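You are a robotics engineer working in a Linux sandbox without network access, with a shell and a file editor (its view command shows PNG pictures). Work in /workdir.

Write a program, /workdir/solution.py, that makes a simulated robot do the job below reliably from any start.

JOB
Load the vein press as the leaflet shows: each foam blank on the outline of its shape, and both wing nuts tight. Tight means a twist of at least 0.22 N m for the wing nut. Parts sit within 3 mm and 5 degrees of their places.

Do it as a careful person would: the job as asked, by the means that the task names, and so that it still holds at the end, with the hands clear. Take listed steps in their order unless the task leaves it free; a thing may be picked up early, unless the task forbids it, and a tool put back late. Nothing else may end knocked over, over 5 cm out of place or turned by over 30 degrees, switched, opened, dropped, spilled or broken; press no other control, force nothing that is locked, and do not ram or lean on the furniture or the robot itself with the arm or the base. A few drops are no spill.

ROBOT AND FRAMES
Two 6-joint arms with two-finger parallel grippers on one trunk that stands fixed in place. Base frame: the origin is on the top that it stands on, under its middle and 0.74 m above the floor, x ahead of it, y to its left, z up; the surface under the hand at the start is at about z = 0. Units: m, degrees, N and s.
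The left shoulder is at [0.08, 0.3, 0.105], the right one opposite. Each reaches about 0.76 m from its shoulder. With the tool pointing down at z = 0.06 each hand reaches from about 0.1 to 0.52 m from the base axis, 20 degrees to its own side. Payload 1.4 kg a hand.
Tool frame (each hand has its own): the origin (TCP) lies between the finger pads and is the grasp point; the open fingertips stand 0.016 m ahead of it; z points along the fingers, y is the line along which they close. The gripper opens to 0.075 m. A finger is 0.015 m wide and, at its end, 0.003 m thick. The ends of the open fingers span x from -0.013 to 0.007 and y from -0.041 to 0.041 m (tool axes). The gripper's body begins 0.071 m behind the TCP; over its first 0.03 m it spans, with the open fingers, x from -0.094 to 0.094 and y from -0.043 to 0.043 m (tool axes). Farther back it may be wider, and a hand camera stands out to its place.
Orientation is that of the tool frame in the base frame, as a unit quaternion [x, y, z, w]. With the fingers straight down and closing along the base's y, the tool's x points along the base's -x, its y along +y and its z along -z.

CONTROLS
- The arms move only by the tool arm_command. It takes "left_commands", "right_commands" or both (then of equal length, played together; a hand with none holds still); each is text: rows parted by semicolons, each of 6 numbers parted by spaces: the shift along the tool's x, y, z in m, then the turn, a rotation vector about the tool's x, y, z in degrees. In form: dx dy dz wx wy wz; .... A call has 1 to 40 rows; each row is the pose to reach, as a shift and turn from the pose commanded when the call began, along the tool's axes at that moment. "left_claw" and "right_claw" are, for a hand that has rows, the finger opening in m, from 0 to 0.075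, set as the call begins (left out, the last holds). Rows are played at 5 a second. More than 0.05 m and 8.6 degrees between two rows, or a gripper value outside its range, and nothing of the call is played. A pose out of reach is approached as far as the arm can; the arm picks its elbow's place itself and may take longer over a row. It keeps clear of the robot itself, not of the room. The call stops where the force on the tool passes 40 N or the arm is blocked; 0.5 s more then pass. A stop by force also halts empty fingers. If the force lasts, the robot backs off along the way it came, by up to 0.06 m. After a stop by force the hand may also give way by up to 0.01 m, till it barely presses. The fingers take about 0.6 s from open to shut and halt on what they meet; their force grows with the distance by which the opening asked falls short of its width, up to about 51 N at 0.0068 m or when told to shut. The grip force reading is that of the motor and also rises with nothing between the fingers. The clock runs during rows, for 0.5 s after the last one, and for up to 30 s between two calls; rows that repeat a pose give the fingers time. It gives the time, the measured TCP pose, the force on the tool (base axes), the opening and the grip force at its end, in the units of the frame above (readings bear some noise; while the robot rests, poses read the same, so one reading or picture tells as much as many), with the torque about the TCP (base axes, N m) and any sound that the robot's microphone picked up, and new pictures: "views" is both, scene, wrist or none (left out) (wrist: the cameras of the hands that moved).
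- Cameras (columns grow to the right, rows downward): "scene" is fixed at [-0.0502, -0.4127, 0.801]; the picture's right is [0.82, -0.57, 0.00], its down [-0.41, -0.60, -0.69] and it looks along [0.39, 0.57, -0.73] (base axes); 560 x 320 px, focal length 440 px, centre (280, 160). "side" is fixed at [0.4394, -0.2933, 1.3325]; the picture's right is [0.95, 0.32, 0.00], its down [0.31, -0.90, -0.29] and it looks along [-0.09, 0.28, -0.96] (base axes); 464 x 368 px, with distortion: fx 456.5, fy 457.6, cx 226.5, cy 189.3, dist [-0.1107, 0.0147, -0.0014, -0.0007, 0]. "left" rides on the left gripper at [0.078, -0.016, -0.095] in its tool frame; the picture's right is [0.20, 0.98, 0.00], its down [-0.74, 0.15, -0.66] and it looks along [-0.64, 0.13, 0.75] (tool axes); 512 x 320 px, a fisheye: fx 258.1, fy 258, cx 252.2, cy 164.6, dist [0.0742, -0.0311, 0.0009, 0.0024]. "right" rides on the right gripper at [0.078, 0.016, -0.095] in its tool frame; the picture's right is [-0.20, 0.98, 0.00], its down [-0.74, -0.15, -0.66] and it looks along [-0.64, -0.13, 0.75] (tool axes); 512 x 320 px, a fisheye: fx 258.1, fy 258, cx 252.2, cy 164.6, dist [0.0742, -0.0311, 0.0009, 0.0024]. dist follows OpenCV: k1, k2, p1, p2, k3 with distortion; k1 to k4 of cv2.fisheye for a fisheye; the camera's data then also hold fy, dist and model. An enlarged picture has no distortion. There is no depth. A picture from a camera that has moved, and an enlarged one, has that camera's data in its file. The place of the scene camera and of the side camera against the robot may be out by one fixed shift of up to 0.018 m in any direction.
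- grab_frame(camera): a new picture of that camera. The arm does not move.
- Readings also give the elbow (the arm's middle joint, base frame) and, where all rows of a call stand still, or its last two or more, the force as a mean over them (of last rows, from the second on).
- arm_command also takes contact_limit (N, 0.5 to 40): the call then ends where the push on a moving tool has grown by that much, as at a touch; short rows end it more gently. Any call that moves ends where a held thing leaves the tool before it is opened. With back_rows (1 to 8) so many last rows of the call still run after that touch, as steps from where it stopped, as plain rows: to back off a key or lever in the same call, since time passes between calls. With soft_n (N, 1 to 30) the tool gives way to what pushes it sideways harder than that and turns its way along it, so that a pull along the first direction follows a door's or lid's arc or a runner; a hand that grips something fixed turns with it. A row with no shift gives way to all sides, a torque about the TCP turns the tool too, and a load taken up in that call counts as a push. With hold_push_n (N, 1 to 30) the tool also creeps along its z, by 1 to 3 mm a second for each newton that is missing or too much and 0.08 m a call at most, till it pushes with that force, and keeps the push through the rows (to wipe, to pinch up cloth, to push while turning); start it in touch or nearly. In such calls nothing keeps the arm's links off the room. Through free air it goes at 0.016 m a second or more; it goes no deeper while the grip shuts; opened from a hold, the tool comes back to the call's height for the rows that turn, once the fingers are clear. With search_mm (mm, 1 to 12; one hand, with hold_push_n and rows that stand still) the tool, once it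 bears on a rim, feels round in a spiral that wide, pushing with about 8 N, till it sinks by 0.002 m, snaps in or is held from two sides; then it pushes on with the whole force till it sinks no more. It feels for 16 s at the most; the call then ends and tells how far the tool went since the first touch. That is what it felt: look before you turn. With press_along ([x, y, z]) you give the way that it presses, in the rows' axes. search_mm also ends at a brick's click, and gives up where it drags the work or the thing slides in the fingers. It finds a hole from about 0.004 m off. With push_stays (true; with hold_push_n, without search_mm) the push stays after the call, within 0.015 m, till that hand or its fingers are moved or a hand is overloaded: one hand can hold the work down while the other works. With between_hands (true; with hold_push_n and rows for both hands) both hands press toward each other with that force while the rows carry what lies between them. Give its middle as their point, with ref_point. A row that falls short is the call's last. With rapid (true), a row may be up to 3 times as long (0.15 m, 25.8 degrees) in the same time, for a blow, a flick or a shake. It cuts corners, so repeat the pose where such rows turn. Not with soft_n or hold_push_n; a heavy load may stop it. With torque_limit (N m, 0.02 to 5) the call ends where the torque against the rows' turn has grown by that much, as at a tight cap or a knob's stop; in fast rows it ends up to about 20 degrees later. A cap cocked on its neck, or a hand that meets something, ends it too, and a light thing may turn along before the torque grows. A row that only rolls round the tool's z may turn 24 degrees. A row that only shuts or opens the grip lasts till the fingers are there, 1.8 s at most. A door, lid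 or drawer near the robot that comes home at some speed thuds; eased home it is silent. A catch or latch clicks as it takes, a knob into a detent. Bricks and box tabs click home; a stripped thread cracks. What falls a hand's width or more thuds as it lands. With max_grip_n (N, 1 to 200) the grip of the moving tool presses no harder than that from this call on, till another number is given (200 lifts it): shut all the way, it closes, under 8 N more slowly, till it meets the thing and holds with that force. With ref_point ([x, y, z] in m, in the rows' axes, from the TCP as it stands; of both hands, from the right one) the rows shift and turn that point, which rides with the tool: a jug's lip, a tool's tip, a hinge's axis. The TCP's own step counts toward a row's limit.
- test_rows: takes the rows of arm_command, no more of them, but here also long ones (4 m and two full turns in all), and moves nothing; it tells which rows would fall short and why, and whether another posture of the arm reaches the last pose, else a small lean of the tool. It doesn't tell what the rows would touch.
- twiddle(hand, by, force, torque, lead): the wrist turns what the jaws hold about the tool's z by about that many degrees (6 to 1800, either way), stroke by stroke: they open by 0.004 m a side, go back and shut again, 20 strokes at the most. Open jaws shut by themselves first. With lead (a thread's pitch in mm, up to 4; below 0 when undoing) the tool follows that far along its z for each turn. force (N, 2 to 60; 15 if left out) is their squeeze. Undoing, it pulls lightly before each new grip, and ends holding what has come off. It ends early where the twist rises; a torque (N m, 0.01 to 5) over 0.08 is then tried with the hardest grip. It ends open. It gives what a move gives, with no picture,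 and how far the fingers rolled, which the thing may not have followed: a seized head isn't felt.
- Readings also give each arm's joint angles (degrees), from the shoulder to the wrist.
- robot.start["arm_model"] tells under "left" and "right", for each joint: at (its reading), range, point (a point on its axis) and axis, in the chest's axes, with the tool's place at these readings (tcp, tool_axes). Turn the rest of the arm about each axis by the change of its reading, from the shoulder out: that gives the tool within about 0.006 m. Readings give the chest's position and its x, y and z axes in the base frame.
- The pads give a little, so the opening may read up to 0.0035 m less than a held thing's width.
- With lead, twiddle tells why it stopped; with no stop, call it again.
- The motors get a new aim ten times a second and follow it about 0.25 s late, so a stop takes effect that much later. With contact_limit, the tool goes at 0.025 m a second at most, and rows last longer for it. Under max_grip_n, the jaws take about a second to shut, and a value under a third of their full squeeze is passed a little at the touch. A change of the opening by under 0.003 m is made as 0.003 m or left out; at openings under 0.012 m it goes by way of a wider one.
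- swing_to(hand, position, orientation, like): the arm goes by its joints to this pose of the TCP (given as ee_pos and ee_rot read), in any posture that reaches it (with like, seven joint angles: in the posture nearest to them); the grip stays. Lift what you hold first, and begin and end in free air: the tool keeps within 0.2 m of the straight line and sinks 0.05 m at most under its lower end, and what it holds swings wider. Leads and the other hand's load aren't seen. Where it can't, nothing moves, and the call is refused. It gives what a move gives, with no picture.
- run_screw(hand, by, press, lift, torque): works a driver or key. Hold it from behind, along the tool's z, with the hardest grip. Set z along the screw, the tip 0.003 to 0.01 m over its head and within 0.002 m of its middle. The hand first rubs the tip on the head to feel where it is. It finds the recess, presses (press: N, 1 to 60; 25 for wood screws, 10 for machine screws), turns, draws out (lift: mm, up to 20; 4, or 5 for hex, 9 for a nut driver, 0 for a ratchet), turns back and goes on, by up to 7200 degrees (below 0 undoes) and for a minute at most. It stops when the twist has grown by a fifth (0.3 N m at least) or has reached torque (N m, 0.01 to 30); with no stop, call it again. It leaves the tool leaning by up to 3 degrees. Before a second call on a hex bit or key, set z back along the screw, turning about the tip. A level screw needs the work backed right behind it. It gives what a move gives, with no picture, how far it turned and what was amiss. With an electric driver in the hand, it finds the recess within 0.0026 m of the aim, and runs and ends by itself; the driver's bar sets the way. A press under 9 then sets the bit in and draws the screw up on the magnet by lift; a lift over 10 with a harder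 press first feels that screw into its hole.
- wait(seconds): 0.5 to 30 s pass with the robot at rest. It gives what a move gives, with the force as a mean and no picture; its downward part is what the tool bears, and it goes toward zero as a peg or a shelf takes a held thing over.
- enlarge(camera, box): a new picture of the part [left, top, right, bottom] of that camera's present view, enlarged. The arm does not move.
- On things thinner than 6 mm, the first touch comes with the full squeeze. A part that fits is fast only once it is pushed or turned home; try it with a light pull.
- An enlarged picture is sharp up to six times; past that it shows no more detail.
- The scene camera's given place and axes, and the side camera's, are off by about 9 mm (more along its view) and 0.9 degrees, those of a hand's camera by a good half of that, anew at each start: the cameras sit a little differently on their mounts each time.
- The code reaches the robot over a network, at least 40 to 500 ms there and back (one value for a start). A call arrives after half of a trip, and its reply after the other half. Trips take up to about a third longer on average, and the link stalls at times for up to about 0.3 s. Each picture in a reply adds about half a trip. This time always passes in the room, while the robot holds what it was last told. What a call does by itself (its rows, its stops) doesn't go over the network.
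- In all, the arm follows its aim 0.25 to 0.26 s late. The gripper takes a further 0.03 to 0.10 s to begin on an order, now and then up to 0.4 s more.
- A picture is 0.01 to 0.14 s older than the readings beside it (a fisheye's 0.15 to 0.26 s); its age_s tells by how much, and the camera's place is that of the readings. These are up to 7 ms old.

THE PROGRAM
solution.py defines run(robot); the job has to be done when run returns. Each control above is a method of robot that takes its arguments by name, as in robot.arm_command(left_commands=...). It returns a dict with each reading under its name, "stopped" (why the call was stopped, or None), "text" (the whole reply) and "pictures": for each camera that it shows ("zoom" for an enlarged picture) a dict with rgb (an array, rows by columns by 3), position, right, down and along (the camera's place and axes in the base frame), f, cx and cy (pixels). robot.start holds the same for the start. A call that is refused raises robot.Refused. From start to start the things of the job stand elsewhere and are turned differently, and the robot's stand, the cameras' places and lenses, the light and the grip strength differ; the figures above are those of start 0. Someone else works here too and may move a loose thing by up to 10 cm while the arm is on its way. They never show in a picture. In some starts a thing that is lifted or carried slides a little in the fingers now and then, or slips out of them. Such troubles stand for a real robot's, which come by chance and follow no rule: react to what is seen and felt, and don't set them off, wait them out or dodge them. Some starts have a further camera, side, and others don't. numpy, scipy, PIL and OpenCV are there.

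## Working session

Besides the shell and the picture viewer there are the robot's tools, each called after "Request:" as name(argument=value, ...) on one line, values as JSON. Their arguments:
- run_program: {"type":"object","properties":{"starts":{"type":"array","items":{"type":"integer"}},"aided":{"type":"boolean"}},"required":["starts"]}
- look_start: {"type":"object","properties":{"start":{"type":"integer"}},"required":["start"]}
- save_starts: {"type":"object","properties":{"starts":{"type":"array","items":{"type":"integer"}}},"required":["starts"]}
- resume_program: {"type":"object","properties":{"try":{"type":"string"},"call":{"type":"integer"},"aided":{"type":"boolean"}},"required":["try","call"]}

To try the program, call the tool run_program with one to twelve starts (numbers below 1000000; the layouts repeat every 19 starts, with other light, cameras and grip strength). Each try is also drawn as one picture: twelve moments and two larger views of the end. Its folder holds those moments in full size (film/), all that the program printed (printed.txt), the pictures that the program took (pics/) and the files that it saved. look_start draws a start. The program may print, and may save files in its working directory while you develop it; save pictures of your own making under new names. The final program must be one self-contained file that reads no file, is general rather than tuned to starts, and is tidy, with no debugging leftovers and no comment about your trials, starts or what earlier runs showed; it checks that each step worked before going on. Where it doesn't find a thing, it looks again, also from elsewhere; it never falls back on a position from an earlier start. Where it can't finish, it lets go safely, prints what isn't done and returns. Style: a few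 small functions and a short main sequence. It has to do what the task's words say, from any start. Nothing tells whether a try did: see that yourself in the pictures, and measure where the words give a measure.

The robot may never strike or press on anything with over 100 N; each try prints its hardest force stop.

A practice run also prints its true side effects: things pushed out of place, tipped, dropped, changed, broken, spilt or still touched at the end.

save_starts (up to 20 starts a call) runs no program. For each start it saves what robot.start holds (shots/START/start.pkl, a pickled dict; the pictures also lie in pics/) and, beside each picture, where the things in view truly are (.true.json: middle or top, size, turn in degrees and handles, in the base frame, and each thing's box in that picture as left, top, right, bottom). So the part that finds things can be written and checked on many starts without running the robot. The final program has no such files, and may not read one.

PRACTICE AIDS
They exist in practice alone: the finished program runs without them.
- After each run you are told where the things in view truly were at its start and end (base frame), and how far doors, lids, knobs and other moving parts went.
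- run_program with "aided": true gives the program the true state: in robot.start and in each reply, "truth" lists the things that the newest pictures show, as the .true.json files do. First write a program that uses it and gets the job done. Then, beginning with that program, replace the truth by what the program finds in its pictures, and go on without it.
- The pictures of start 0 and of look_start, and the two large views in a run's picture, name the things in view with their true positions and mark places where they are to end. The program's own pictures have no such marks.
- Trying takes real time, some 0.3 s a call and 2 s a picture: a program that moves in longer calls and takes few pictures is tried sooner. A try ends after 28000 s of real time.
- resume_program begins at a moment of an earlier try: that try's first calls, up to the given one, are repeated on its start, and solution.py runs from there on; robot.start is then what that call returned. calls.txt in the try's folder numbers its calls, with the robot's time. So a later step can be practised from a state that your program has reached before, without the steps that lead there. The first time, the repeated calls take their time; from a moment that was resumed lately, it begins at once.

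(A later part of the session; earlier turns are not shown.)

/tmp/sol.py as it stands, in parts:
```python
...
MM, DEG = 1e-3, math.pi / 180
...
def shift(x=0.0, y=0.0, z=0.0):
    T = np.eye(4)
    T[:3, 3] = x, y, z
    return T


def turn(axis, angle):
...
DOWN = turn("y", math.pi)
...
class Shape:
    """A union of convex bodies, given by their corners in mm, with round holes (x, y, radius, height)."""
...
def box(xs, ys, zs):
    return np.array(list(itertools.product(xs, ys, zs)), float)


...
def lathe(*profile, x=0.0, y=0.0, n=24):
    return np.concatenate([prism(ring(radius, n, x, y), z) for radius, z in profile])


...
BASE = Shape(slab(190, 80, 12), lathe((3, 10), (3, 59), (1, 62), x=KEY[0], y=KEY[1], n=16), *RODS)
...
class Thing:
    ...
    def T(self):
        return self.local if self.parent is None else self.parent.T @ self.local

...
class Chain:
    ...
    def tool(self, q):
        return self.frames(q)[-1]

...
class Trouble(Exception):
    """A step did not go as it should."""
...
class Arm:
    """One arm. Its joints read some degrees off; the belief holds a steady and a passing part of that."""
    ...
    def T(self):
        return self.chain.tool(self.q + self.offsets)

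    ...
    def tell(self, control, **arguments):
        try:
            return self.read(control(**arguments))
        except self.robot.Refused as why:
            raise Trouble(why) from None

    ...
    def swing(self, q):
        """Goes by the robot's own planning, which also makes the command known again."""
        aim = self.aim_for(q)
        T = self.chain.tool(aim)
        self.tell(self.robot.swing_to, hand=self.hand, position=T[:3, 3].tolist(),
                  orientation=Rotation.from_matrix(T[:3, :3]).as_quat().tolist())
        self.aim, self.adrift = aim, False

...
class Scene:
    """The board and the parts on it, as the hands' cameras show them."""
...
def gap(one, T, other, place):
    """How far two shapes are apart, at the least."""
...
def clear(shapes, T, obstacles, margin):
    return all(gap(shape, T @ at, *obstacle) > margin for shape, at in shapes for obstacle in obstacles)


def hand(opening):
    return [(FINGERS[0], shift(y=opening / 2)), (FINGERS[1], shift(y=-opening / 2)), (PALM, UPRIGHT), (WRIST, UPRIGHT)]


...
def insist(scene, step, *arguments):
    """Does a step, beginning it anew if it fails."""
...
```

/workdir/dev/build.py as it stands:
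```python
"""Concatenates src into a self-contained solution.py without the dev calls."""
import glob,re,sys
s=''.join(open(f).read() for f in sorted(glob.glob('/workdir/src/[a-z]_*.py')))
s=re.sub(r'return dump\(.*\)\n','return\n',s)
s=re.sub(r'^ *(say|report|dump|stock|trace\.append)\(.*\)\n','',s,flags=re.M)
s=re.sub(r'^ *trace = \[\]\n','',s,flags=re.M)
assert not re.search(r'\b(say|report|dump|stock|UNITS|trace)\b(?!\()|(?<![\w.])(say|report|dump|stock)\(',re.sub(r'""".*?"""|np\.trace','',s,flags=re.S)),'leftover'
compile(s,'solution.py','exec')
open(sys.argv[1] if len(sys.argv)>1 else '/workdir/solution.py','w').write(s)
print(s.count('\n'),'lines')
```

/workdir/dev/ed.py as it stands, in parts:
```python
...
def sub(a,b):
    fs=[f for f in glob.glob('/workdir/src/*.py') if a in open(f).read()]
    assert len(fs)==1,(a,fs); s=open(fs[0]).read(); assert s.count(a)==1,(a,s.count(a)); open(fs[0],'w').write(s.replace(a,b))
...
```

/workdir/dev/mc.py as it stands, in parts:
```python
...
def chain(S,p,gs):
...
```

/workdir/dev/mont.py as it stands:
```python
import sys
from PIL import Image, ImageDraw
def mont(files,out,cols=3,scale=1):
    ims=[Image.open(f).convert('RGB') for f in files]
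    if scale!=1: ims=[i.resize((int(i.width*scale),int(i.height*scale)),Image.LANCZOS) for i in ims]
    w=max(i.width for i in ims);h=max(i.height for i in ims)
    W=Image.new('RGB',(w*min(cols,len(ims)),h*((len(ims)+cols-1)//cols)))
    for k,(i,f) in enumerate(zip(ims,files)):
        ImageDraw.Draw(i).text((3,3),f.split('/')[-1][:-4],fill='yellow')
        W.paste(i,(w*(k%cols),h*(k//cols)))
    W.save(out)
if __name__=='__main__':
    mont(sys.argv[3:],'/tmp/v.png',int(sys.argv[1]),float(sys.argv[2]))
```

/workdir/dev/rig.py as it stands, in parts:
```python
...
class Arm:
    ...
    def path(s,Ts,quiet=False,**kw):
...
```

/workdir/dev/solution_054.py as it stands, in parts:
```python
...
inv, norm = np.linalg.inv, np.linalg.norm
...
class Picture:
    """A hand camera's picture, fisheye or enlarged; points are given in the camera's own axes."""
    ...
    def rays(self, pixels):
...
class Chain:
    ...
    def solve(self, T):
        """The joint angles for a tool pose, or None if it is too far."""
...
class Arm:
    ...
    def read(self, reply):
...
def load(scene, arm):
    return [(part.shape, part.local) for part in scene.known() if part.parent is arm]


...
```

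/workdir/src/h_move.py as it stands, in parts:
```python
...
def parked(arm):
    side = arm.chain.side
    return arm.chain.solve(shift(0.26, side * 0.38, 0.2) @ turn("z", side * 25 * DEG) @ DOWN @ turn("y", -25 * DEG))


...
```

View /tmp/v.png

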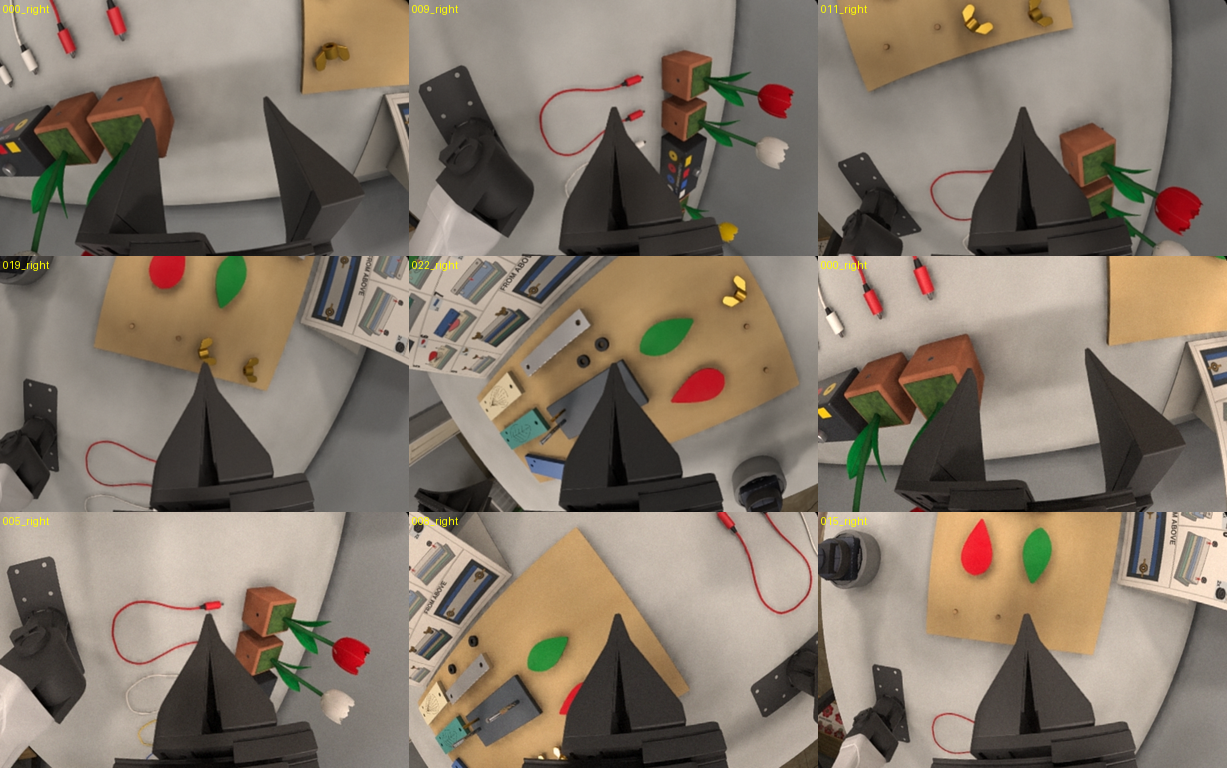

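```bash
cd /workdir && cat > /tmp/tul.py <<'EOF'
import sys,glob,json,numpy as np,cv2
sys.path.insert(0,'/workdir/dev')
exec(open('/workdir/dev/solution_054.py').read())
from PIL import Image
B={57:(.35,.1),58:(.35,.1),59:(.35,.2),60:(.3,.15),61:(.35,.2),62:(.35,.1),63:(.3,.2),64:(.3,.15),65:(.3,.2),66:(.35,.1),67:(.35,.1),68:(.35,.1),69:(.35,.25)}
g=np.array([.13,-.51,.22]); rays=[]
for r in sorted(glob.glob('/workdir/runs/05[45]_*')):
    b=np.r_[B[int(r[-2:])],0]
    for f in sorted(glob.glob(r+'/pics/*_right.png')):
        d=json.load(open(f[:-3]+'json')); rgb=np.array(Image.open(f).convert('RGB')); d['rgb']=rgb
        p=Picture(d); x=rgb.astype(float)
        m=((x[...,0]>2.8*x[...,1])&(x[...,0]>70)).astype(np.uint8)
        n,l,st,c=cv2.connectedComponentsWithStats(cv2.morphologyEx(m,cv2.MORPH_OPEN,np.ones((7,7),np.uint8)))
        R=np.array([d['right'],d['down'],d['along']]).T; o=np.array(d['position'])-b
        for k in range(1,n):
            if st[k,4]<500 or st[k,0]<3 or st[k,1]<3 or st[k,0]+st[k,2]>509 or st[k,1]+st[k,3]>317: continue
            v=R@p.rays(c[k:k+1])[0]
            if np.linalg.norm(np.cross(v,g-o))<.06: rays.append((o,v,st[k,4],f))
A=sum(np.eye(3)-np.outer(v,v) for o,v,*_ in rays); bb=sum((np.eye(3)-np.outer(v,v))@o for o,v,*_ in rays)
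X=np.linalg.solve(A,bb); print(len(rays),X)
for o,v,a,f in rays: print(f[-32:],round(np.linalg.norm(np.cross(v,X-o)),3),round(np.sqrt(a/np.pi)/258*np.linalg.norm(X-o),3))
EOF
python3 /tmp/tul.py
```

```text
16 [ 0.16648702 -0.5128123   0.19453628]
s/054_start57/pics/005_right.png 0.02 0.028
s/054_start58/pics/005_right.png 0.005 0.028
s/054_start59/pics/005_right.png 0.016 0.029
s/054_start60/pics/005_right.png 0.013 0.029
s/054_start61/pics/005_right.png 0.016 0.028
s/054_start62/pics/005_right.png 0.023 0.027
s/055_start63/pics/005_right.png 0.004 0.028
s/055_start64/pics/005_right.png 0.003 0.028
s/055_start64/pics/420_right.png 0.014 0.028
s/055_start65/pics/009_right.png 0.017 0.03
s/055_start65/pics/011_right.png 0.012 0.03
s/055_start66/pics/005_right.png 0.016 0.029
s/055_start67/pics/005_right.png 0.02 0.028
s/055_start68/pics/005_right.png 0.02 0.029
s/055_start69/pics/448_right.png 0.017 0.025
s/055_start69/pics/589_right.png 0.018 0.025
```

```bash
cd /workdir && cat > /tmp/e2.py <<'EOF'
import sys; sys.path.insert(0,'/workdir/dev')
from ed import sub
sub('box((440, 900), (-900, 900), (0, 280))','box((410, 900), (-900, 900), (0, 280))')
sub('''        self.tell(self.robot.swing_to, hand=self.hand, position=T[:3, 3].tolist(),
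                  orientation=Rotation.from_matrix(T[:3, :3]).as_quat().tolist())
        self.aim, self.adrift = aim, False
''','''        reply = self.tell(self.robot.swing_to, hand=self.hand, position=T[:3, 3].tolist(),
                          orientation=Rotation.from_matrix(T[:3, :3]).as_quat().tolist())
        self.aim, self.adrift = aim, False
        if reply["stopped"]:
            self.aim, self.adrift = self.q + self.sag, True
            raise Trouble(reply["stopped"])
''')
sub('''    shots = []
    for arm in scene.arms:
        arm.swing(parked(arm))
''','''    shots = []
''')
sub('''def survey(scene):''','''def stand_back(scene):
    """Draws each hand back and up, away from whatever stands beside it, before it goes sideways."""
    for arm in scene.arms:
        arm.swing(arm.chain.solve(shift(0.26, arm.T[1, 3], 0.2) @ DOWN))


def survey(scene):''')
sub('''        insist(scene, find_all)
''','''        insist(scene, stand_back)
        insist(scene, find_all)
''')
EOF
python3 /tmp/e2.py; grep -n "def survey" -A16 src/h_move.py; python3 dev/build.py /tmp/sol.py; ls shots | tr '\n' ' '
```

```text
157:def survey(scene):
158-    """Looks the table over with both hands."""
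159-    shots = []
160-    for arm, ys in zip(scene.arms[::-1], ((-0.25, -0.13, -0.01, 0.11), (0.0, 0.11, 0.22, 0.33, 0.44))):
161-        for count, y in enumerate(ys):
162-            shots.append(glance(scene, arm, (0.29 + 0.08 * (count % 2), y, 0), 0.35, 0.0))
163-            if count == 1:
164-                measure_fingers(scene, arm)
165-    replies = [arm.reply for arm in scene.arms]
166-    scene.take_stock([shot for shot in shots if shot])
167-    for arm, reply in zip(scene.arms, replies):
168-        arm.read(reply)
169-
170-
171-def views(scene, near, distance=0.32):
172-    """Shots from one place after another: first of the point, if there is one, then of the whole table."""
173-    places = carry(scene.ahead(), [(x, y, 0) for x in (-0.07, -0.3) for y in (0, 0.15, -0.15, 0.3, -0.3)])
1882 lines
0 1 10 11 12 13 14 15 16 17 18 2 3 4 5 6 7 8 9 
```

```bash
cd /workdir && cat > /tmp/sv.py <<'EOF'
import pickle,sys,time
exec(open('/tmp/sol.py').read())
class Rb:
    class Refused(Exception): pass
log=[]
def play(self,aims,claw=None,**o):
    if claw is not None: self.opening=claw
    for q in aims: log.append((self,self.chain.tool(q),self.opening))
    self.aim=self.q=aims[-1]
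def swing(self,q):
    play(self,list(np.linspace(self.q,q,15))); self.adrift=False
Arm.play=play;Arm.swing=swing;Arm.shoot=lambda s,*a:None
measure_fingers=lambda s,a:None
got=[]
Scene.take_stock=lambda s,shots:got.append(len(shots))
import json,glob
HEAD=Shape(lathe((10,-35),(30,-10),(30,35),n=12),lathe((40,-150),(40,-80),n=8))
for st in range(19):
    R=Rb();R.start=pickle.load(open('/workdir/shots/%d/start.pkl'%st,'rb'))
    tr=[t for f in glob.glob('/workdir/shots/%d/pics/*.true.json'%st) for t in (lambda d:d if isinstance(d,list) else d.get('things',[]))(json.load(open(f)))]
    b=next(t for t in tr if 'board' in t['name']); b=np.array(b.get('centre',b.get('top',b.get('middle'))))
    bs=next(t for t in tr if 'base' in t['name'])
    s=Scene(R);log.clear();t0=time.time()
    stand_back(s);n=len(log);survey(s)
    tul=[shift(b[0]+.16,b[1]-y,.205) for y in (.513,.585)]
    base=shift(*bs['centre'][:2],.009)@turn('z',bs['yaw']*DEG)
    d=np.array([min(gap(sh,T@at,HEAD,P) for sh,at in hand(op) for P in tul) for a,T,op in log])*1e3
    e=np.array([min(gap(sh,T@at,BASE,base) for sh,at in hand(op)) for a,T,op in log])*1e3
    print(st,b[:2],np.round(R.start['right_ee_pos'],2),np.round(R.start['left_ee_pos'],2),'shots',got[-1],'tulip start %.0f back %.0f survey %.0f'%(d[15],d[15:n].min(),d[n:].min()),'posts %.0f %.0f %.0f'%(e[0],e[:n].min(),e[n:].min()),round(time.time()-t0,1))
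EOF
python3 /tmp/sv.py
```

```text
0 [0.35 0.1 ] [ 0.4  -0.29  0.12] [0.4  0.3  0.12] shots 9 tulip start 17 back 13 survey 112 posts 54 54 51 1.0
1 [0.35 0.1 ] [ 0.4  -0.3   0.12] [0.4  0.29 0.12] shots 9 tulip start 17 back 13 survey 112 posts 54 53 62 1.0
2 [0.35 0.2 ] [ 0.4  -0.3   0.12] [0.39 0.29 0.12] shots 9 tulip start -16 back -16 survey 64 posts 41 31 30 0.7
3 [0.3  0.15] [ 0.39 -0.22  0.12] [0.4  0.29 0.11] shots 9 tulip start 29 back 28 survey 33 posts 60 51 37 0.9
4 [0.35 0.2 ] [ 0.39 -0.3   0.13] [0.39 0.3  0.12] shots 8 tulip start -13 back -13 survey 61 posts 40 30 53 0.8
5 [0.35 0.1 ] [ 0.39 -0.29  0.13] [0.4  0.29 0.13] shots 9 tulip start 16 back 13 survey 96 posts 63 60 64 0.7
6 [0.3 0.2] [ 0.39 -0.22  0.13] [0.4  0.29 0.12] shots 9 tulip start -1 back -1 survey 32 posts 62 50 31 0.9
7 [0.3  0.15] [ 0.39 -0.22  0.12] [0.4  0.29 0.11] shots 9 tulip start 29 back 28 survey 42 posts 57 48 30 1.0
8 [0.3 0.2] [ 0.39 -0.22  0.13] [0.4  0.29 0.12] shots 9 tulip start 2 back -1 survey 31 posts 62 50 30 1.0
9 [0.35 0.1 ] [ 0.4  -0.29  0.12] [0.4  0.29 0.12] shots 9 tulip start 18 back 14 survey 91 posts 54 54 71 0.7
10 [0.35 0.1 ] [ 0.4  -0.3   0.12] [0.4  0.3  0.12] shots 9 tulip start 17 back 13 survey 91 posts 54 54 72 0.7
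11 [0.35 0.1 ] [ 0.4  -0.29  0.12] [0.4  0.29 0.12] shots 9 tulip start 17 back 13 survey 97 posts 54 53 51 0.8
12 [0.35 0.25] [ 0.4  -0.3   0.13] [0.4  0.29 0.12] shots 9 tulip start -13 back -13 survey 63 posts 40 30 54 1.0
13 [0.35 0.  ] [ 0.4  -0.3   0.13] [0.4  0.29 0.13] shots 9 tulip start 69 back 69 survey 132 posts 83 83 46 0.7
14 [0.35 0.1 ] [ 0.4  -0.3   0.12] [0.4  0.3  0.12] shots 8 tulip start 17 back 13 survey 96 posts 55 54 58 0.6
15 [0.35 0.2 ] [ 0.4  -0.29  0.13] [0.4  0.29 0.1 ] shots 9 tulip start -14 back -14 survey 65 posts 42 28 58 0.6
16 [0.35 0.2 ] [ 0.4  -0.29  0.13] [0.4  0.29 0.12] shots 9 tulip start -14 back -14 survey 76 posts 42 31 38 1.0
17 [0.35 0.1 ] [ 0.4  -0.3   0.12] [0.4  0.29 0.12] shots 9 tulip start 17 back 13 survey 89 posts 53 53 66 0.8
18 [0.35 0.1 ] [ 0.4  -0.29  0.12] [0.4  0.29 0.12] shots 8 tulip start 17 back 13 survey 96 posts 35 35 36 0.7
```

```bash
cd /workdir && for r in runs/04[4-9]_* runs/05[0-3]_*; do [ -f $r/log.txt ] || continue; for b in leaf petal; do n=$(grep -c "BLANK.*$b" $r/log.txt); [ $n -gt 0 ] && echo "$r $b: $(grep "BLANK.*$b" $r/log.txt | sed 's/BLANK \(#[0-9]*\).*own/\1/' | awk '{$NF=sprintf("%.1f",$NF); print}' | tail -5 | tr '\n' ' ')"; done; done 2>/dev/null | cut -c1-200; grep -n "misplaced" src/*.py
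```

```text
runs/051_start34 leaf: #0 [ 1. -2.] 0.0 #716 [ 1. -2.] 0.0 
runs/051_start34 petal: #834 [1. 1.] 1.0 #874 [1. 1.] 1.0 #877 [1. 1.] 1.0 #886 [1. 1.] 1.0 #896 [1. 1.] 1.0 
runs/052_start41 leaf: #761 [-2.1 -0.8] 0.0 #762 [-2.2 -1.8] 0.0 #763 [-2.1 -0.8] 0.0 #808 [-1.1 -0.9] 0.0 #842 [-1.2 -1.9] 0.0 
runs/052_start41 petal: #211 [ 1. -0.1] 0.0 #252 [ 1. -0.1] 0.0 
runs/052_start43 leaf: #739 [ 3. -2.] -1.0 #813 [ 2. -2.] -1.0 #881 [ 3. -2.] -1.0 #910 [ 2. -2.] -1.0 #912 [ 3. -2.] -1.0 
runs/052_start43 petal: #240 [ 1. -0.] 0.0 #868 [ 2. -0.] -1.0 #878 [ 1. -0.] -1.0 #891 [1. 1.] 0.0 #896 [1. 0.] 0.0 
runs/052_start45 leaf: #671 [ 1. -1.] 0.0 #677 [ 2. -1.] 0.0 #701 [ 1. -1.] 0.0 #705 [ 2. -1.] 0.0 #733 [ 1. -1.] 0.0 
runs/052_start45 petal: #187 [ 1. -0.] 0.0 #232 [ 1. -0.] 0.0 
runs/052_start51 leaf: #111 [-0. -2.] 0.0 #622 [ 1. -2.] 0.0 #625 [-0. -2.] 0.0 #923 [-0. -2.] 0.0 #965 [ 1. -2.] 0.0 
runs/052_start51 petal: #622 [0. 0.] -1.0 #703 [ 1. -0.] -1.0 #944 [1. 1.] -1.0 #955 [ 1. -0.] -1.0 #1093 [1. 0.] 0.0 
runs/052_start52 leaf: #496 [ 2. -1.] 0.0 #530 [ 1. -1.] 0.0 #671 [ 2. -1.] 0.0 #763 [ 2. -1.] 0.0 #941 [ 1. -1.] 0.0 
runs/052_start52 petal: #238 [0. 0.] 0.0 #239 [ 1. -0.] 0.0 #240 [0. 0.] 0.0 #311 [0. 0.] 0.0 #927 [0. 0.] -1.0 
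runs/052_start56 leaf: #536 [ 0.1 -2. ] 0.0 #562 [ 1.1 -1.9] 0.0 #657 [ 0.1 -2. ] 0.0 #828 [ 1.1 -1.9] 0.0 #870 [ 1.1 -1.9] 0.0 
runs/052_start56 petal: #809 [-1.1 0.9] 1.0 #822 [-1. -0.1] 0.0 #828 [-1. -0.1] 1.0 #867 [-1. -0.1] 0.0 #987 [-1.1 0.9] 0.0 
runs/053_start51 leaf: #0 [-0. -2.] 0.0 #541 [ 1. -2.] 0.0 #783 [ 1. -2.] 0.0 #819 [-0. -2.] 0.0 #851 [ 1. -2.] 0.0 
runs/053_start51 petal: #345 [1. 1.] 0.0 #769 [0. 1.] 0.0 #783 [0. 0.] -1.0 #806 [0. 1.] -1.0 #951 [-0. 1.] 0.0 
src/j_job.py:148:def misplaced(part, goal):
src/j_job.py:167:        if misplaced(part, goal) < 0.9 * MM:
src/j_job.py:229:    return goal.anchor is not scene.board and (part.shape not in BLANKS or misplaced(part, goal) < 1.8 * MM)
```

```bash
cd /workdir && grep -n "BLANK.*leaf\|leaf blank q\|REPORT leaf\|teal mould q" runs/052_start41/log.txt | cut -c1-170 | head -60
```

```text
7:   #29 r wide teal mould q0.85 moved [  -0.2    0.1 -179.8    5.6   -0.4   -1.2] err [-6.3  6.4  0.   1.2]
8:   #29 r wide teal mould q0.98 moved [ 0.1  0.3 -0.1 -1.   3.4  2.5] err [-4.6  6.5  0.   1.1]
13:   #29 r wide leaf blank q1.00 moved [ 0.4  0.2 -0.  -1.1  3.1  2.6] err [ 1.5  5.  -0.4  1. ]
30:   #32 l zoom teal mould q1.00 moved [0.  0.2 0.1 1.2 0.  0.6] err [-2.5  1.6 -0.4  0.3]
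31:   #33 l zoom teal mould q0.98 moved [-0.  -0.1  0.  -0.2  0.   0. ] err [-2.5  1.8 -0.4  0.3]
33:   #35 l zoom teal mould q1.00 moved [-0.1 -0.   0.3 -0.3 -1.   0.3] err [-2.6  1.8 -0.3  0.3]
34:   #36 l zoom teal mould q0.97 moved [-0.1 -0.2  0.  -1.  -0.  -0.2] err [-2.6  2.  -0.2  0.3]
37:   #41 l zoom teal mould q1.00 moved [0.2 0.1 0.  0.8 0.  0.3] err [-3.9  1.7  0.6  0.3]
38:   #42 l zoom teal mould q0.96 moved [-0.1 -0.3  0.  -0.9 -0.  -0. ] err [-4.   2.6  0.6  0.3]
42:   #48 l zoom teal mould q1.00 moved [ 0.1  0.2 -0.   0.6  0.  -0.1] err [-0.5 -0.9 -0.7 -0.3]
43:   #49 l zoom teal mould q1.00 moved [ 0.2  0.1 -0.   1.   0.1  0.3] err [-0.6  0.2 -0.4 -0.3]
46:   #54 l zoom teal mould q1.00 moved [-0.   0.1 -0.  -0.3 -0.  -0.2] err [-0.4 -0.8 -0.5  0. ]
47:   #55 l zoom teal mould q1.00 moved [ 0.  -0.1  0.   0.3  0.   0.3] err [-0.4 -0.6 -0.2  0.1]
59:   #71 l zoom teal mould q1.00 moved [-0.   0.   0.  -0.8 -0.8 -0.5] err [-0.  -0.6 -0.6  0.1]
60:   #72 l zoom teal mould q1.00 moved [-0.  -0.1  0.   0.   0.   0.1] err [-0.1 -0.6 -0.5  0.1]
65:   #75 l zoom leaf blank q1.00 moved [ 0.   0.  -0.1  0.1  0.   0.3] err [ 0.5  1.1 -1.3  0.2]
67:   #78 l zoom leaf blank q1.00 moved [ 0.   0.1  0.2 -1.1  0.7  0.7] err [ 0.5  1.1 -1.2  0.3]
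70:   #88 l zoom leaf blank q1.00 moved [-0.2  0.4 -0.3 -1.6  0.9 -1. ] err [ 0.4  1.7  0.9 -0.1]
73:   #92 l zoom leaf blank q1.00 moved [ 0. -0.  0. -0.  0.  0.] err [3.1 3.6 0.2 0.4]
75:   #94 l zoom leaf blank q0.96 moved [ 0.  -0.1  0.  -0.   0.  -0.1] err [ 1.3  3.   0.5 -0.1]
77:   #101 l wide leaf blank q1.00 moved [ 0.1  0.1 -0.2  0.2  3.9  1.9] err [ 2.8  2.9 -0.4 -0.2]
79:   #102 l zoom leaf blank q1.00 moved [-0.1  0.4 -0.  -0.   0.9 -0.7] err [ 2.6  4.1 -1.2 -0.2]
83:   #105 l zoom leaf blank q0.98 moved [ 0.   0.   0.   0.  -0.1  0.4] err [ 4.2  4.5 -1.  -0.3]
85:   #107 l zoom leaf blank q0.98 moved [ 0.  -0.2  0.3  1.5  0.1  0.6] err [ 4.2  4.5 -0.9 -0.2]
88:   #113 l zoom leaf blank q0.97 moved [-0.1 -1.3  0.3 -0.5 -0.1  0.2] err [3.9 5.3 1.3 0.1]
92:   #119 l zoom leaf blank q0.99 moved [-0.   0.1  0.  -0.   0.  -0.1] err [0.5 2.  1.3 0.1]
93:   #119 l zoom teal mould q1.00 moved [-0.   0.   0.  -0.   0.1 -0. ] err [-0.1 -0.6 -0.4  0.2]
95:   #121 l zoom teal mould q1.00 moved [ 0.  -0.  -0.1  0.8  0.5 -0. ] err [-0.1 -0.5 -0.3  0.2]
96:   #122 l zoom teal mould q1.00 moved [-0.  -0.1  0.   0.2  0.1  0.2] err [-0.1 -0.5 -0.3  0.2]
97:   #123 l zoom leaf blank q1.00 moved [-0.4  0.1 -0.1 -0.2 -0.  -0.2] err [0.3 2.1 0.6 0.2]
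98:   #123 l zoom teal mould q1.00 moved [-0.  0.  0. -0. -0. -0.] err [-0.1 -0.5 -0.3  0.2]
99:BLANK #124 leaf blank [290. 141.  40.] [288. 142.  30.] own [-1.2 -1.9] 0.0
101:BLANK #125 leaf blank [290. 140.  39.] [288. 142.  30.] own [-2.2 -1.8] 0.0
102:   #126 l zoom teal mould q1.00 moved [ 0.  -0.  -0.1  0.1  0.4 -0.1] err [-0.1 -0.5 -0.3  0.2]
103:   #127 l zoom teal mould q1.00 moved [ 0.   0.1  0.  -0.1  0.  -0.2] err [-0.1 -0.4 -0.3  0.2]
104:   #128 l zoom leaf blank q0.97 moved [ 0.   0.  -0.1  0.2  0.   0.1] err [0.4 2.4 1.2 0.1]
105:   #128 l zoom teal mould q1.00 moved [ 0.  0.  0. -0. -0. -0.] err [-0.1 -0.4 -0.3  0.2]
106:   #129 REPORT leaf blank believed [-0.  -3.4 31.3  0.1  0.3] true [-2.3 -2.8 30.   0.   1. ]
108:   #133 l zoom leaf blank q0.94 moved [-0.1  0.1 -0.1 -0.2 -0.2  0.4] err [ 0.6  1.9 -0.3 -0.1]
109:   #134 l zoom teal mould q1.00 moved [ 0.   0.  -0.  -0.2 -0.2 -0.1] err [-0.1 -0.7 -0.4  0.2]
110:   #135 l zoom teal mould q1.00 moved [ 0.  -0.  -0.1 -0.  -0.1  0. ] err [-0.  -0.7 -0.4  0.1]
327:BLANK #418 leaf blank [290. 140.  39.] [288. 141.  30.] own [-1.2 -1.9] 0.0
329:BLANK #420 leaf blank [290. 140.  39.] [288. 142.  30.] own [-2.2 -1.8] 0.0
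330:BLANK #421 leaf blank [290. 140.  39.] [288. 141.  30.] own [-1.2 -1.9] 0.0
348:BLANK #459 leaf blank [289. 140.  39.] [288. 141.  30.] own [-1.1 -0.9] 0.0
350:BLANK #464 leaf blank [289. 140.  39.] [287. 141.  30.] own [-1.2 -1.9] 0.0
362:BLANK #487 leaf blank [289. 140.  39.] [287. 142.  30.] own [-2.2 -1.8] 0.0
444:BLANK #639 leaf blank [289. 140.  39.] [288. 142.  30.] own [-2.1 -0.8] -1.0
454:BLANK #660 leaf blank [290. 140.  39.] [288. 142.  30.] own [-2.2 -1.8] -1.0
462:BLANK #704 leaf blank [290. 140.  38.] [288. 142.  30.] own [-2.2 -1.8] 0.0
463:BLANK #711 leaf blank [289. 140.  38.] [288. 142.  30.] own [-2.1 -0.8] 0.0
468:BLANK #726 leaf blank [290. 140.  38.] [288. 142.  30.] own [-2.2 -1.8] 0.0
469:BLANK #735 leaf blank [289. 140.  38.] [288. 142.  30.] own [-2.1 -0.8] 0.0
470:BLANK #741 leaf blank [290. 140.  38.] [288. 142.  30.] own [-2.2 -1.8] 0.0
471:BLANK #761 leaf blank [289. 140.  38.] [288. 142.  30.] own [-2.1 -0.8] 0.0
472:BLANK #762 leaf blank [290. 140.  38.] [288. 142.  30.] own [-2.2 -1.8] 0.0
473:BLANK #763 leaf blank [289. 140.  38.] [288. 142.  30.] own [-2.1 -0.8] 0.0
481:BLANK #808 leaf blank [289. 141.  38.] [288. 142.  30.] own [-1.1 -0.9] 0.0
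486:BLANK #842 leaf blank [290. 141.  38.] [288. 142.  30.] own [-1.2 -1.9] 0.0
```

```bash
cd /workdir && ls runs/052_start41/ov | awk -F. '$1>=126 && $1<=140' | tr '\n' ' '; ls runs/052_start43/ov | head -0; grep -n "REPORT leaf" runs/052_start43/log.txt; python3 dev/mont.py 3 0.8 runs/052_start41/ov/0128.jpg runs/052_start41/ov/0133.jpg runs/052_start41/ov/0134.jpg
```

```text
0126.jpg 0127.jpg 0128.jpg 0132.jpg 0133.jpg 0134.jpg 0135.jpg 0137.jpg 0138.jpg 0139.jpg 90:   #109 REPORT leaf blank believed [ 2.5 -0.7 35.1  0.1  0.3] true [ 3. -1. 34.  0.  1.]
```

View /tmp/v.png

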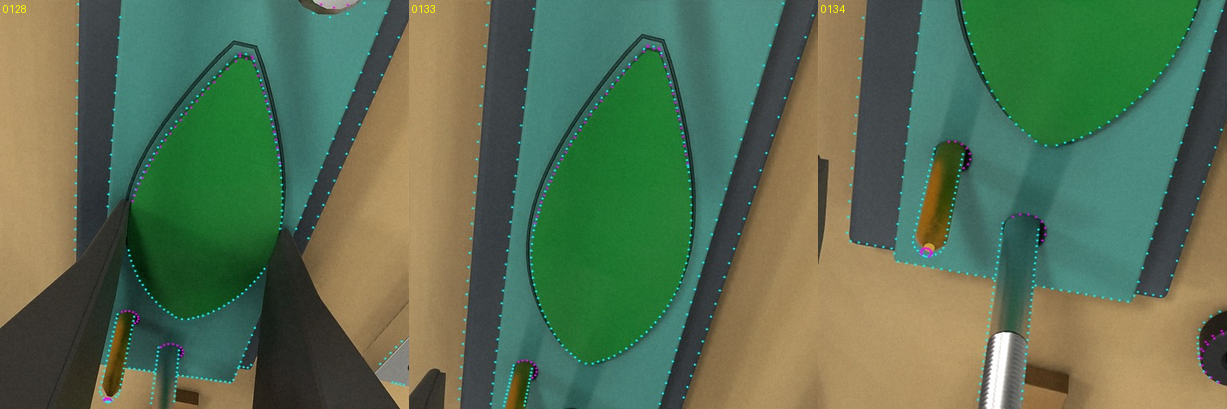

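```bash
cd /workdir && sed -n 60,100p runs/052_start43/log.txt | cut -c1-170; sed -n 148,175p src/j_job.py
```

```text
down 16 [0. 0.] [-0.2 -0.   0.1  0.1 -0.2 -1.8] [-2.4, 1.2, -1.8]
down -2 [0. 0.] [-0.2 -0.2 -0.2 -0.7  0.4 -2. ] [-1.0, 1.2, -1.6]
   #74 REPORT teal mould believed [ 0.4  0.4 21.1  0.3  0.3] true [ 1.  0. 22.  0.  1.]
   #77 l wide wing nut q0.52 moved [-0.  0.  0. -0.  0.  0.] err [-1.1  1.9 -1.7 -0.6]
   #78 l zoom teal mould q1.00 moved [-0.   0.   0.   0.5  0.8 -0.2] err [ 0.3  1.1 -0.2  0.1]
   #79 l zoom teal mould q1.00 moved [-0.  -0.  -0.   0.3 -0.  -0.1] err [ 0.2  0.8 -0.3  0. ]
placed [-0.   0.   0.   0.5  1.2 -0.2]
== checkpoint teal1 call 79 t 208.9
plan leaf blank left 3.0 [ 14.8 169.4  -1.3  -7.6   0.1  12.5] teal mould
   #81 l wide wing nut q0.36 moved [-0.  0. -0.  0. -0.  0.] err [-1.3  2.7 -1.7 -0.6]
   #82 l zoom leaf blank q1.00 moved [ 0.   0.   0.  -0.1  0.1  0.4] err [-0.3  1.9 -1.5  0.1]
      settle 3.2 [0.4]
   #84 l zoom leaf blank q1.00 moved [ 0.2 -0.   0.1 -0.2  1.1  0.8] err [-0.3  1.9 -1.4  0.1]
      settle 1.0 [7.4 2.7 1.1 0.9]
gripped 0.0446 6.3 [-0.1 -0.   0.1 -0.2 -0.  -0.4]
   #92 l zoom leaf blank q0.99 moved [-0.6  0.2  0.  -0.4 -0.  -0. ] err [-0.7  2.5 -0.9  0.1]
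      settle 3.0 [1.3]
   #96 l zoom press base q0.97 moved [-0.  -0.  -0.2  0.   0.1 -0. ] err [ 0.  0. -0.  0.]
   #98 l zoom leaf blank q0.98 moved [ 0.  -0.1  0.  -0.1 -0.  -0.1] err [ 0.6  0.4  0.3 -0.3]
   #98 l zoom teal mould q1.00 moved [ 0.   0.  -0.1  0.1 -0.3 -0.2] err [-0.2  0.4 -0.3 -0. ]
      settle 1.5 [1.5]
   #100 l zoom teal mould q0.99 moved [ 0.1 -0.2  0.1  0.9  0.5  0.3] err [-0.2  0.3 -0.3  0. ]
   #101 l zoom teal mould q1.00 moved [-0.1  0.2  0.  -0.   0.  -0.3] err [-0.2  0.3 -0.3  0. ]
   #102 l zoom leaf blank q0.93 moved [ 0.   0.  -0.  -0.1 -0.   0.1] err [-0.2  0.6  1.  -0. ]
   #102 l zoom teal mould q0.97 moved [-0.  0.  0. -0. -0.  0.] err [-0.2  0.2 -0.3  0. ]
      settle 0.7 [1.6 0.6]
   #106 l zoom teal mould q1.00 moved [-0.  -0.   0.   0.1 -0.1 -0.1] err [-0.2  0.2 -0.3  0. ]
   #107 l zoom teal mould q1.00 moved [ 0.   0.1  0.   0.   0.1 -0.2] err [-0.3  0.2 -0.3  0. ]
   #108 l zoom leaf blank q0.95 moved [-0.1 -0.1  0.   0.1  0.  -0.1] err [0.  0.5 1.1 0.1]
   #108 l zoom teal mould q0.98 moved [ 0.   0.   0.  -0.  -0.   0.1] err [-0.3  0.2 -0.3  0. ]
   #109 REPORT leaf blank believed [ 2.5 -0.7 35.1  0.1  0.3] true [ 3. -1. 34.  0.  1.]
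BLANK #110 leaf blank [328.  97.  39.] [329. 100.  30.] own [ 3. -1.] -1.0
   #112 l wide press base q0.58 moved [-0.  0. -0. -0. -0. -0.] err [ 0.  0. -0.  0.]
   #113 l zoom leaf blank q0.99 moved [0.  0.  0.  0.  0.1 0.4] err [ 0.5  0.5 -0.3  0.6]
   #114 l zoom teal mould q1.00 moved [-0.  -0.   0.  -0.9 -1.3 -0.2] err [ 0.7  0.2 -0.5  0.1]
   #115 l zoom teal mould q1.00 moved [-0.  -0.1  0.   0.2  0.   0.1] err [ 0.7  0.  -0.4  0.1]
placed [ 0.   0.  -0.5  1.6  0.8  0.6]
== checkpoint leaf5 call 115 t 268.6
plan cream mould left 0.0 [  0.  180.    0.    1.5   0.   19. ] press base
   #117 l wide press base q0.55 moved [ 0. -0. -0. -0.  0.  0.] err [ 0. -0.  0.  0.]
   #118 l zoom cream mould q1.00 moved [-0.  -0.  -0.  -0.3  0.   0.1] err [ 0.2  1.   0.2 -0. ]
def misplaced(part, goal):
    """How far the part is from its goal, seen from above; a turn counts by how far it moves the part's ends."""
    off = twist_of(inv(goal.anchor.T @ goal.local) @ part.T)
    return max(norm(off[3:5]), abs(off[2]) * part.shape.radius * 0.8)


def set_down(scene, part, goal):
    """Puts the part on the board, or a blank on its mould, where it is measured before it is let go."""
    arm, rise = part.parent, headroom(scene, goal)
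    approach(scene, part, goal, rise)
    arm.settle(target(part, goal, 10 * MM), 1.5 * MM)
    sight(scene, part, goal)
    for _ in range(4):
        arm.settle(target(part, goal, 2.5 * MM), 0.7 * MM, shake=0.8)
        arm.slide(target(part, goal), shake=0.5)
        if goal.anchor is scene.board:
            break
        sight(scene, part, goal)
        report(scene, part, goal)
        if misplaced(part, goal) < 0.9 * MM:
            break
    let_go(scene, part, goal, rise)


def line_up(scene, part, goal):
    """Holds the part just over the posts. Gives the height from which it came."""
    arm, rise = part.parent, headroom(scene, goal)
    approach(scene, part, goal, rise)
```

```bash
cd /workdir && for r in runs/04[0-9]_* runs/05[0-3]_*; do [ -f $r/log.txt ] || continue; awk -v r=$r '/^plan /{p=$2" "$3; g=$(NF-1)" "$NF} /REPORT (leaf|petal)/{rep=rep+1; last=$0} /^placed/{ if (p ~ /blank/ && g ~ /mould/) {sub(/.*believed/,"",last); print substr(r,6), p, $0, "n="rep, last}; rep=0}' $r/log.txt; done | cut -c1-170
```

```text
040_start20 leaf blank placed [-0.1 -0.3  0.  -0.5  0.   0.9] n=2  [-0.  -1.4 34.5 -0.1  0.6] true [ 0. -2. 34.  0.  1.]
040_start20 petal blank placed [ 0.  -0.  -0.   0.2  1.4  0. ] n=1  [-0.3  0.8 51.4  0.   0.3] true [ 0.  1. 51.  0.  1.]
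040_start22 leaf blank placed [-0.   0.4  0.9  2.5 -0.2  0.8] n=0 
040_start22 leaf blank placed [-0.1  0.   0.2  1.4  0.8  0.7] n=4  [ 5.7 -0.2 29.7 -0.9  2.4] true [ 0.9 -1.1 30.   0.   1. ]
040_start22 petal blank placed [ 0.1 -0.2 -0.3  0.1 -1.3  0.2] n=1  [-0.3 -0.1 51.9 -0.1  0.1] true [-0.  0. 51. -1.  1.]
040_start23 leaf blank placed [ 0.  -0.5  0.2  0.3  0.2  0.8] n=1  [-0.3 -1.6 30.4  0.4  0.8] true [ 0. -2. 30.  0.  1.]
040_start23 petal blank placed [-0.   0.4  0.4  0.5 -0.2  1.1] n=1  [-0.2  0.5 51.   0.4  0.5] true [ 1.  1. 50.  0.  1.]
040_start24 leaf blank placed [ 0.  -0.2 -0.1  0.8  1.1  1.3] n=4  [ 1.3 -1.3 34.1 -0.1  0.4] true [ 3. -1. 34.  0.  0.]
040_start24 petal blank placed [-0.   0.   0.2  0.5 -0.   0. ] n=3  [ 0.2  0.6 52.4  0.2  0.7] true [ 1.  1. 52.  0.  0.]
040_start26 leaf blank placed [ 0.1 -0.4 -0.4  1.   0.1  0.7] n=1  [ 1.6 -2.6 35.  -0.1  0.5] true [ 2. -3. 35.  0.  1.]
040_start26 petal blank placed [-0.  -0.1  0.2  0.9  0.6  0.1] n=1  [ 1.   0.3 50.8  0.1  0.3] true [ 2.  0. 50.  0.  0.]
041_start25 leaf blank placed [ 0.1  0.2  0.3 -0.1  1.3  1. ] n=1  [-0.7 -1.3 35.6  0.1  0.4] true [ 0. -1. 35.  0.  0.]
041_start25 petal blank placed [ 0.1 -0.1  0.2  0.8  0.5  0.2] n=1  [-0.2  0.1 50.9 -0.1  0.2] true [ 0.  0. 50.  0.  1.]
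041_start26 leaf blank placed [ 0.1 -0.4  0.2  0.1  0.   0.9] n=1  [ 0.2 -1.8 33.8  0.2  0.5] true [ 1. -2. 33.  0.  0.]
041_start26 petal blank placed [ 0.  -0.  -0.3  0.6  0.   0.1] n=4  [-0.2  0.4 50.7 -0.2  0.1] true [ 0.  0. 50.  0.  1.]
042_start22 leaf blank placed [ 0.1  0.5  0.2  2.  -0.2  0.9] n=0 
042_start22 leaf blank placed [-0.   0.2  1.8 -2.2 -1.5  0.5] n=2  [ 0.7 -3.1 35.1  0.3  0.5] true [-2.3 -2.8 33.   0.  11. ]
042_start22 leaf blank placed [-0.1  0.6  0.3  0.4  0.4  1.5] n=1  [ 2.1 -1.  31.   0.   0.3] true [-0.  0. 30.  0.  1.]
042_start22 petal blank placed [ 0.  -0.6 -0.5 -0.7 -0.   0.9] n=1  [-1.3  0.9 53.7 -0.3  0.4] true [-0.9  1.1 53.  -1.   1. ]
042_start27 leaf blank placed [0.  0.1 0.1 0.4 0.4 1. ] n=2  [ 1.6 -0.9 34.4  0.2  0.2] true [ 2. -1. 34.  0.  1.]
042_start27 petal blank placed [-0.  -0.1  0.1  0.5 -0.   0. ] n=2  [ 0.3  1.5 51.8 -0.   0.1] true [ 0.  0. 51.  0.  1.]
042_start28 leaf blank placed [-0.  -0.4  0.1  0.3 -0.2  0.8] n=1  [-0.2 -2.6 36.   0.3  0.2] true [ 0. -3. 35.  0.  0.]
042_start28 petal blank placed [-0.  -0.  -0.3  0.8  0.1 -0.1] n=1  [ 1.4  0.7 54.  -0.2  0.1] true [ 1.  0. 53.  0.  1.]
042_start32 leaf blank placed [ 0.1  0.   0.2 -1.  -0.   1.3] n=4  [-1.1 -1.9 36.2  0.1  0.1] true [-2. -2. 36.  0.  1.]
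042_start32 petal blank placed [-0.  -0.1 -0.4  0.3  1.5  0.2] n=1  [-0.4  0.3 56.2  0.3  0.2] true [ 1.  1. 55.  0.  1.]
042_start33 leaf blank placed [ 0.  -0.2 -0.2  1.1  0.5  0.5] n=1  [ 0.9 -1.5 33.8  0.3  0.3] true [ 1. -2. 33.  0.  1.]
042_start33 petal blank placed [-0.1 -0.  -0.1  0.8  0.7 -0.1] n=1  [ 0.6  0.8 53.7 -0.   0.3] true [ 1.  1. 53.  0.  1.]
042_start37 leaf blank placed [-0.   0.2 -0.7 -1.2  0.1  0.5] n=1  [ 0.4 -2.1 31.  -0.3  0.9] true [-0.9 -2.1 30.   0.   1. ]
042_start37 petal blank placed [-0.   0.2 -0.8 -1.  -0.   0.3] n=1  [-0.9 -0.1 49.2  0.   0.7] true [-1.  -0.1 48.   0.   2. ]
046_start21 leaf blank placed [ 0.1 -0.7 -0.  -0.4  0.2  1.2] n=1  [ 0.3 -2.1 34.6  0.1  0.4] true [ 0. -2. 34.  0.  1.]
046_start21 petal blank placed [-0.  -0.3 -0.8 -0.3 -0.3  0.4] n=2  [-0.7 -0.7 53.3 -0.   0.2] true [-1. -1. 52.  0.  1.]
046_start29 leaf blank placed [ 0.  -0.2 -0.1  1.4  0.8  0.6] n=1  [ 1.2 -1.9 34.1  0.2  0.1] true [ 2. -2. 33.  0.  1.]
046_start29 petal blank placed [ 0.  -0.  -0.   1.   0.3 -0. ] n=1  [ 0.5  0.3 51.5  0.   0.1] true [ 1.  0. 50.  0.  1.]
046_start30 leaf blank placed [ 0.1 -0.1  0.2  0.3  0.8  0.5] n=2  [ 0.6 -0.9 30.4 -0.1  0.3] true [ 1.  0. 30.  0.  1.]
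046_start30 petal blank placed [ 0.   0.6 -0.1  0.1  0.1  1.2] n=3  [ 0.1 -0.3 55.2  0.1  0.2] true [ 1.  0. 55.  0.  0.]
046_start31 leaf blank placed [ 0.  -0.5 -0.2  0.9  0.1  0.9] n=4  [ 1.4 -2.  36.  -0.1  0.2] true [ 2. -2. 35.  0.  1.]
046_start31 petal blank placed [ 0.1 -0.2  0.2  0.2 -0.3  0.3] n=1  [-0.3  0.5 52.2  0.3  0.5] true [ 0.  0. 51.  0.  0.]
046_start34 leaf blank placed [ 0.2 -0.3 -0.5  0.4  0.4  0.9] n=1  [ 1.5 -1.  36.4  0.   0.3] true [ 2. -1. 36.  0.  1.]
046_start34 petal blank placed [ 0.  -0.3  0.4  0.6  0.8  0.4] n=2  [ 0.7  1.2 53.2  0.   0.3] true [ 2.  1. 52.  0.  1.]
046_start35 leaf blank placed [ 0.1 -0.   0.1  0.2  1.4  0.4] n=1  [ 1.  -1.4 35.9  0.1  0.2] true [ 1. -1. 35.  0.  0.]
046_start35 petal blank placed [-0.1 -0.1 -0.1  0.1  1.1 -0. ] n=1  [ 0.1  0.5 52.6 -0.2  0.2] true [ 0.  0. 52.  0.  1.]
052_start41 leaf blank placed [-0.1  0.3 -0.2 -0.7 -0.5  0.6] n=1  [-0.  -3.4 31.3  0.1  0.3] true [-2.3 -2.8 30.   0.   1. ]
052_start41 petal blank placed [-0.1 -0.2  0.1  1.1  0.2  0.2] n=1  [-0.5 -0.4 52.9 -0.   0.2] true [ 1.  -0.1 52.  -1.   1. ]
052_start43 leaf blank placed [ 0.   0.  -0.5  1.6  0.8  0.6] n=1  [ 2.5 -0.7 35.1  0.1  0.3] true [ 3. -1. 34.  0.  1.]
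052_start43 petal blank placed [ 0.  -0.1 -0.5  1.2  0.4  0.1] n=1  [ 0.7  1.  55.4 -0.2  0.3] true [ 1.  1. 55.  0.  1.]
052_start45 leaf blank placed [ 0.1 -0.5 -0.2  0.   0.3  0.9] n=1  [ 0.1 -1.3 37.2 -0.   0.4] true [ 1. -1. 37.  0.  1.]
052_start45 petal blank placed [ 0.   0.  -0.2  0.6 -0.1  0. ] n=1  [ 0.6 -0.2 54.1  0.   0.4] true [ 1.  0. 53.  0.  1.]
052_start51 leaf blank placed [0.1 0.1 0.3 0.1 0.1 0.5] n=1  [ 1.5 -2.4 36.1 -0.1  0.1] true [ 1. -2. 35.  0.  1.]
052_start51 petal blank placed [ 0.  -0.2 -0.5  0.2  0.4  0.1] n=2  [ 3.1  0.  52.7 -0.4  0.3] true [ 1.  0. 52. -1.  1.]
052_start52 leaf blank placed [-0.  -0.3 -0.3  0.8  0.4  0.6] n=1  [ 0.3 -0.9 33.3  0.1  0.3] true [ 1. -1. 33.  0.  0.]
052_start52 petal blank placed [-0.  -0.2  0.1  0.2  0.7  0.2] n=1  [-0.2  1.  51.4  0.2  0.2] true [ 0.  1. 51.  0.  1.]
052_start56 leaf blank placed [-0.2  0.6 -0.5  0.1 -0.   1.2] n=1  [ 1.2 -2.7 30.2 -0.2  0.4] true [ 0.2 -3.  30.   0.   1. ]
052_start56 petal blank placed [-0.1  0.4 -0.4 -1.   0.1  0.6] n=2  [-1.3  0.1 48.4 -0.   0.4] true [-1.  -0.1 47.   1.   1. ]
```

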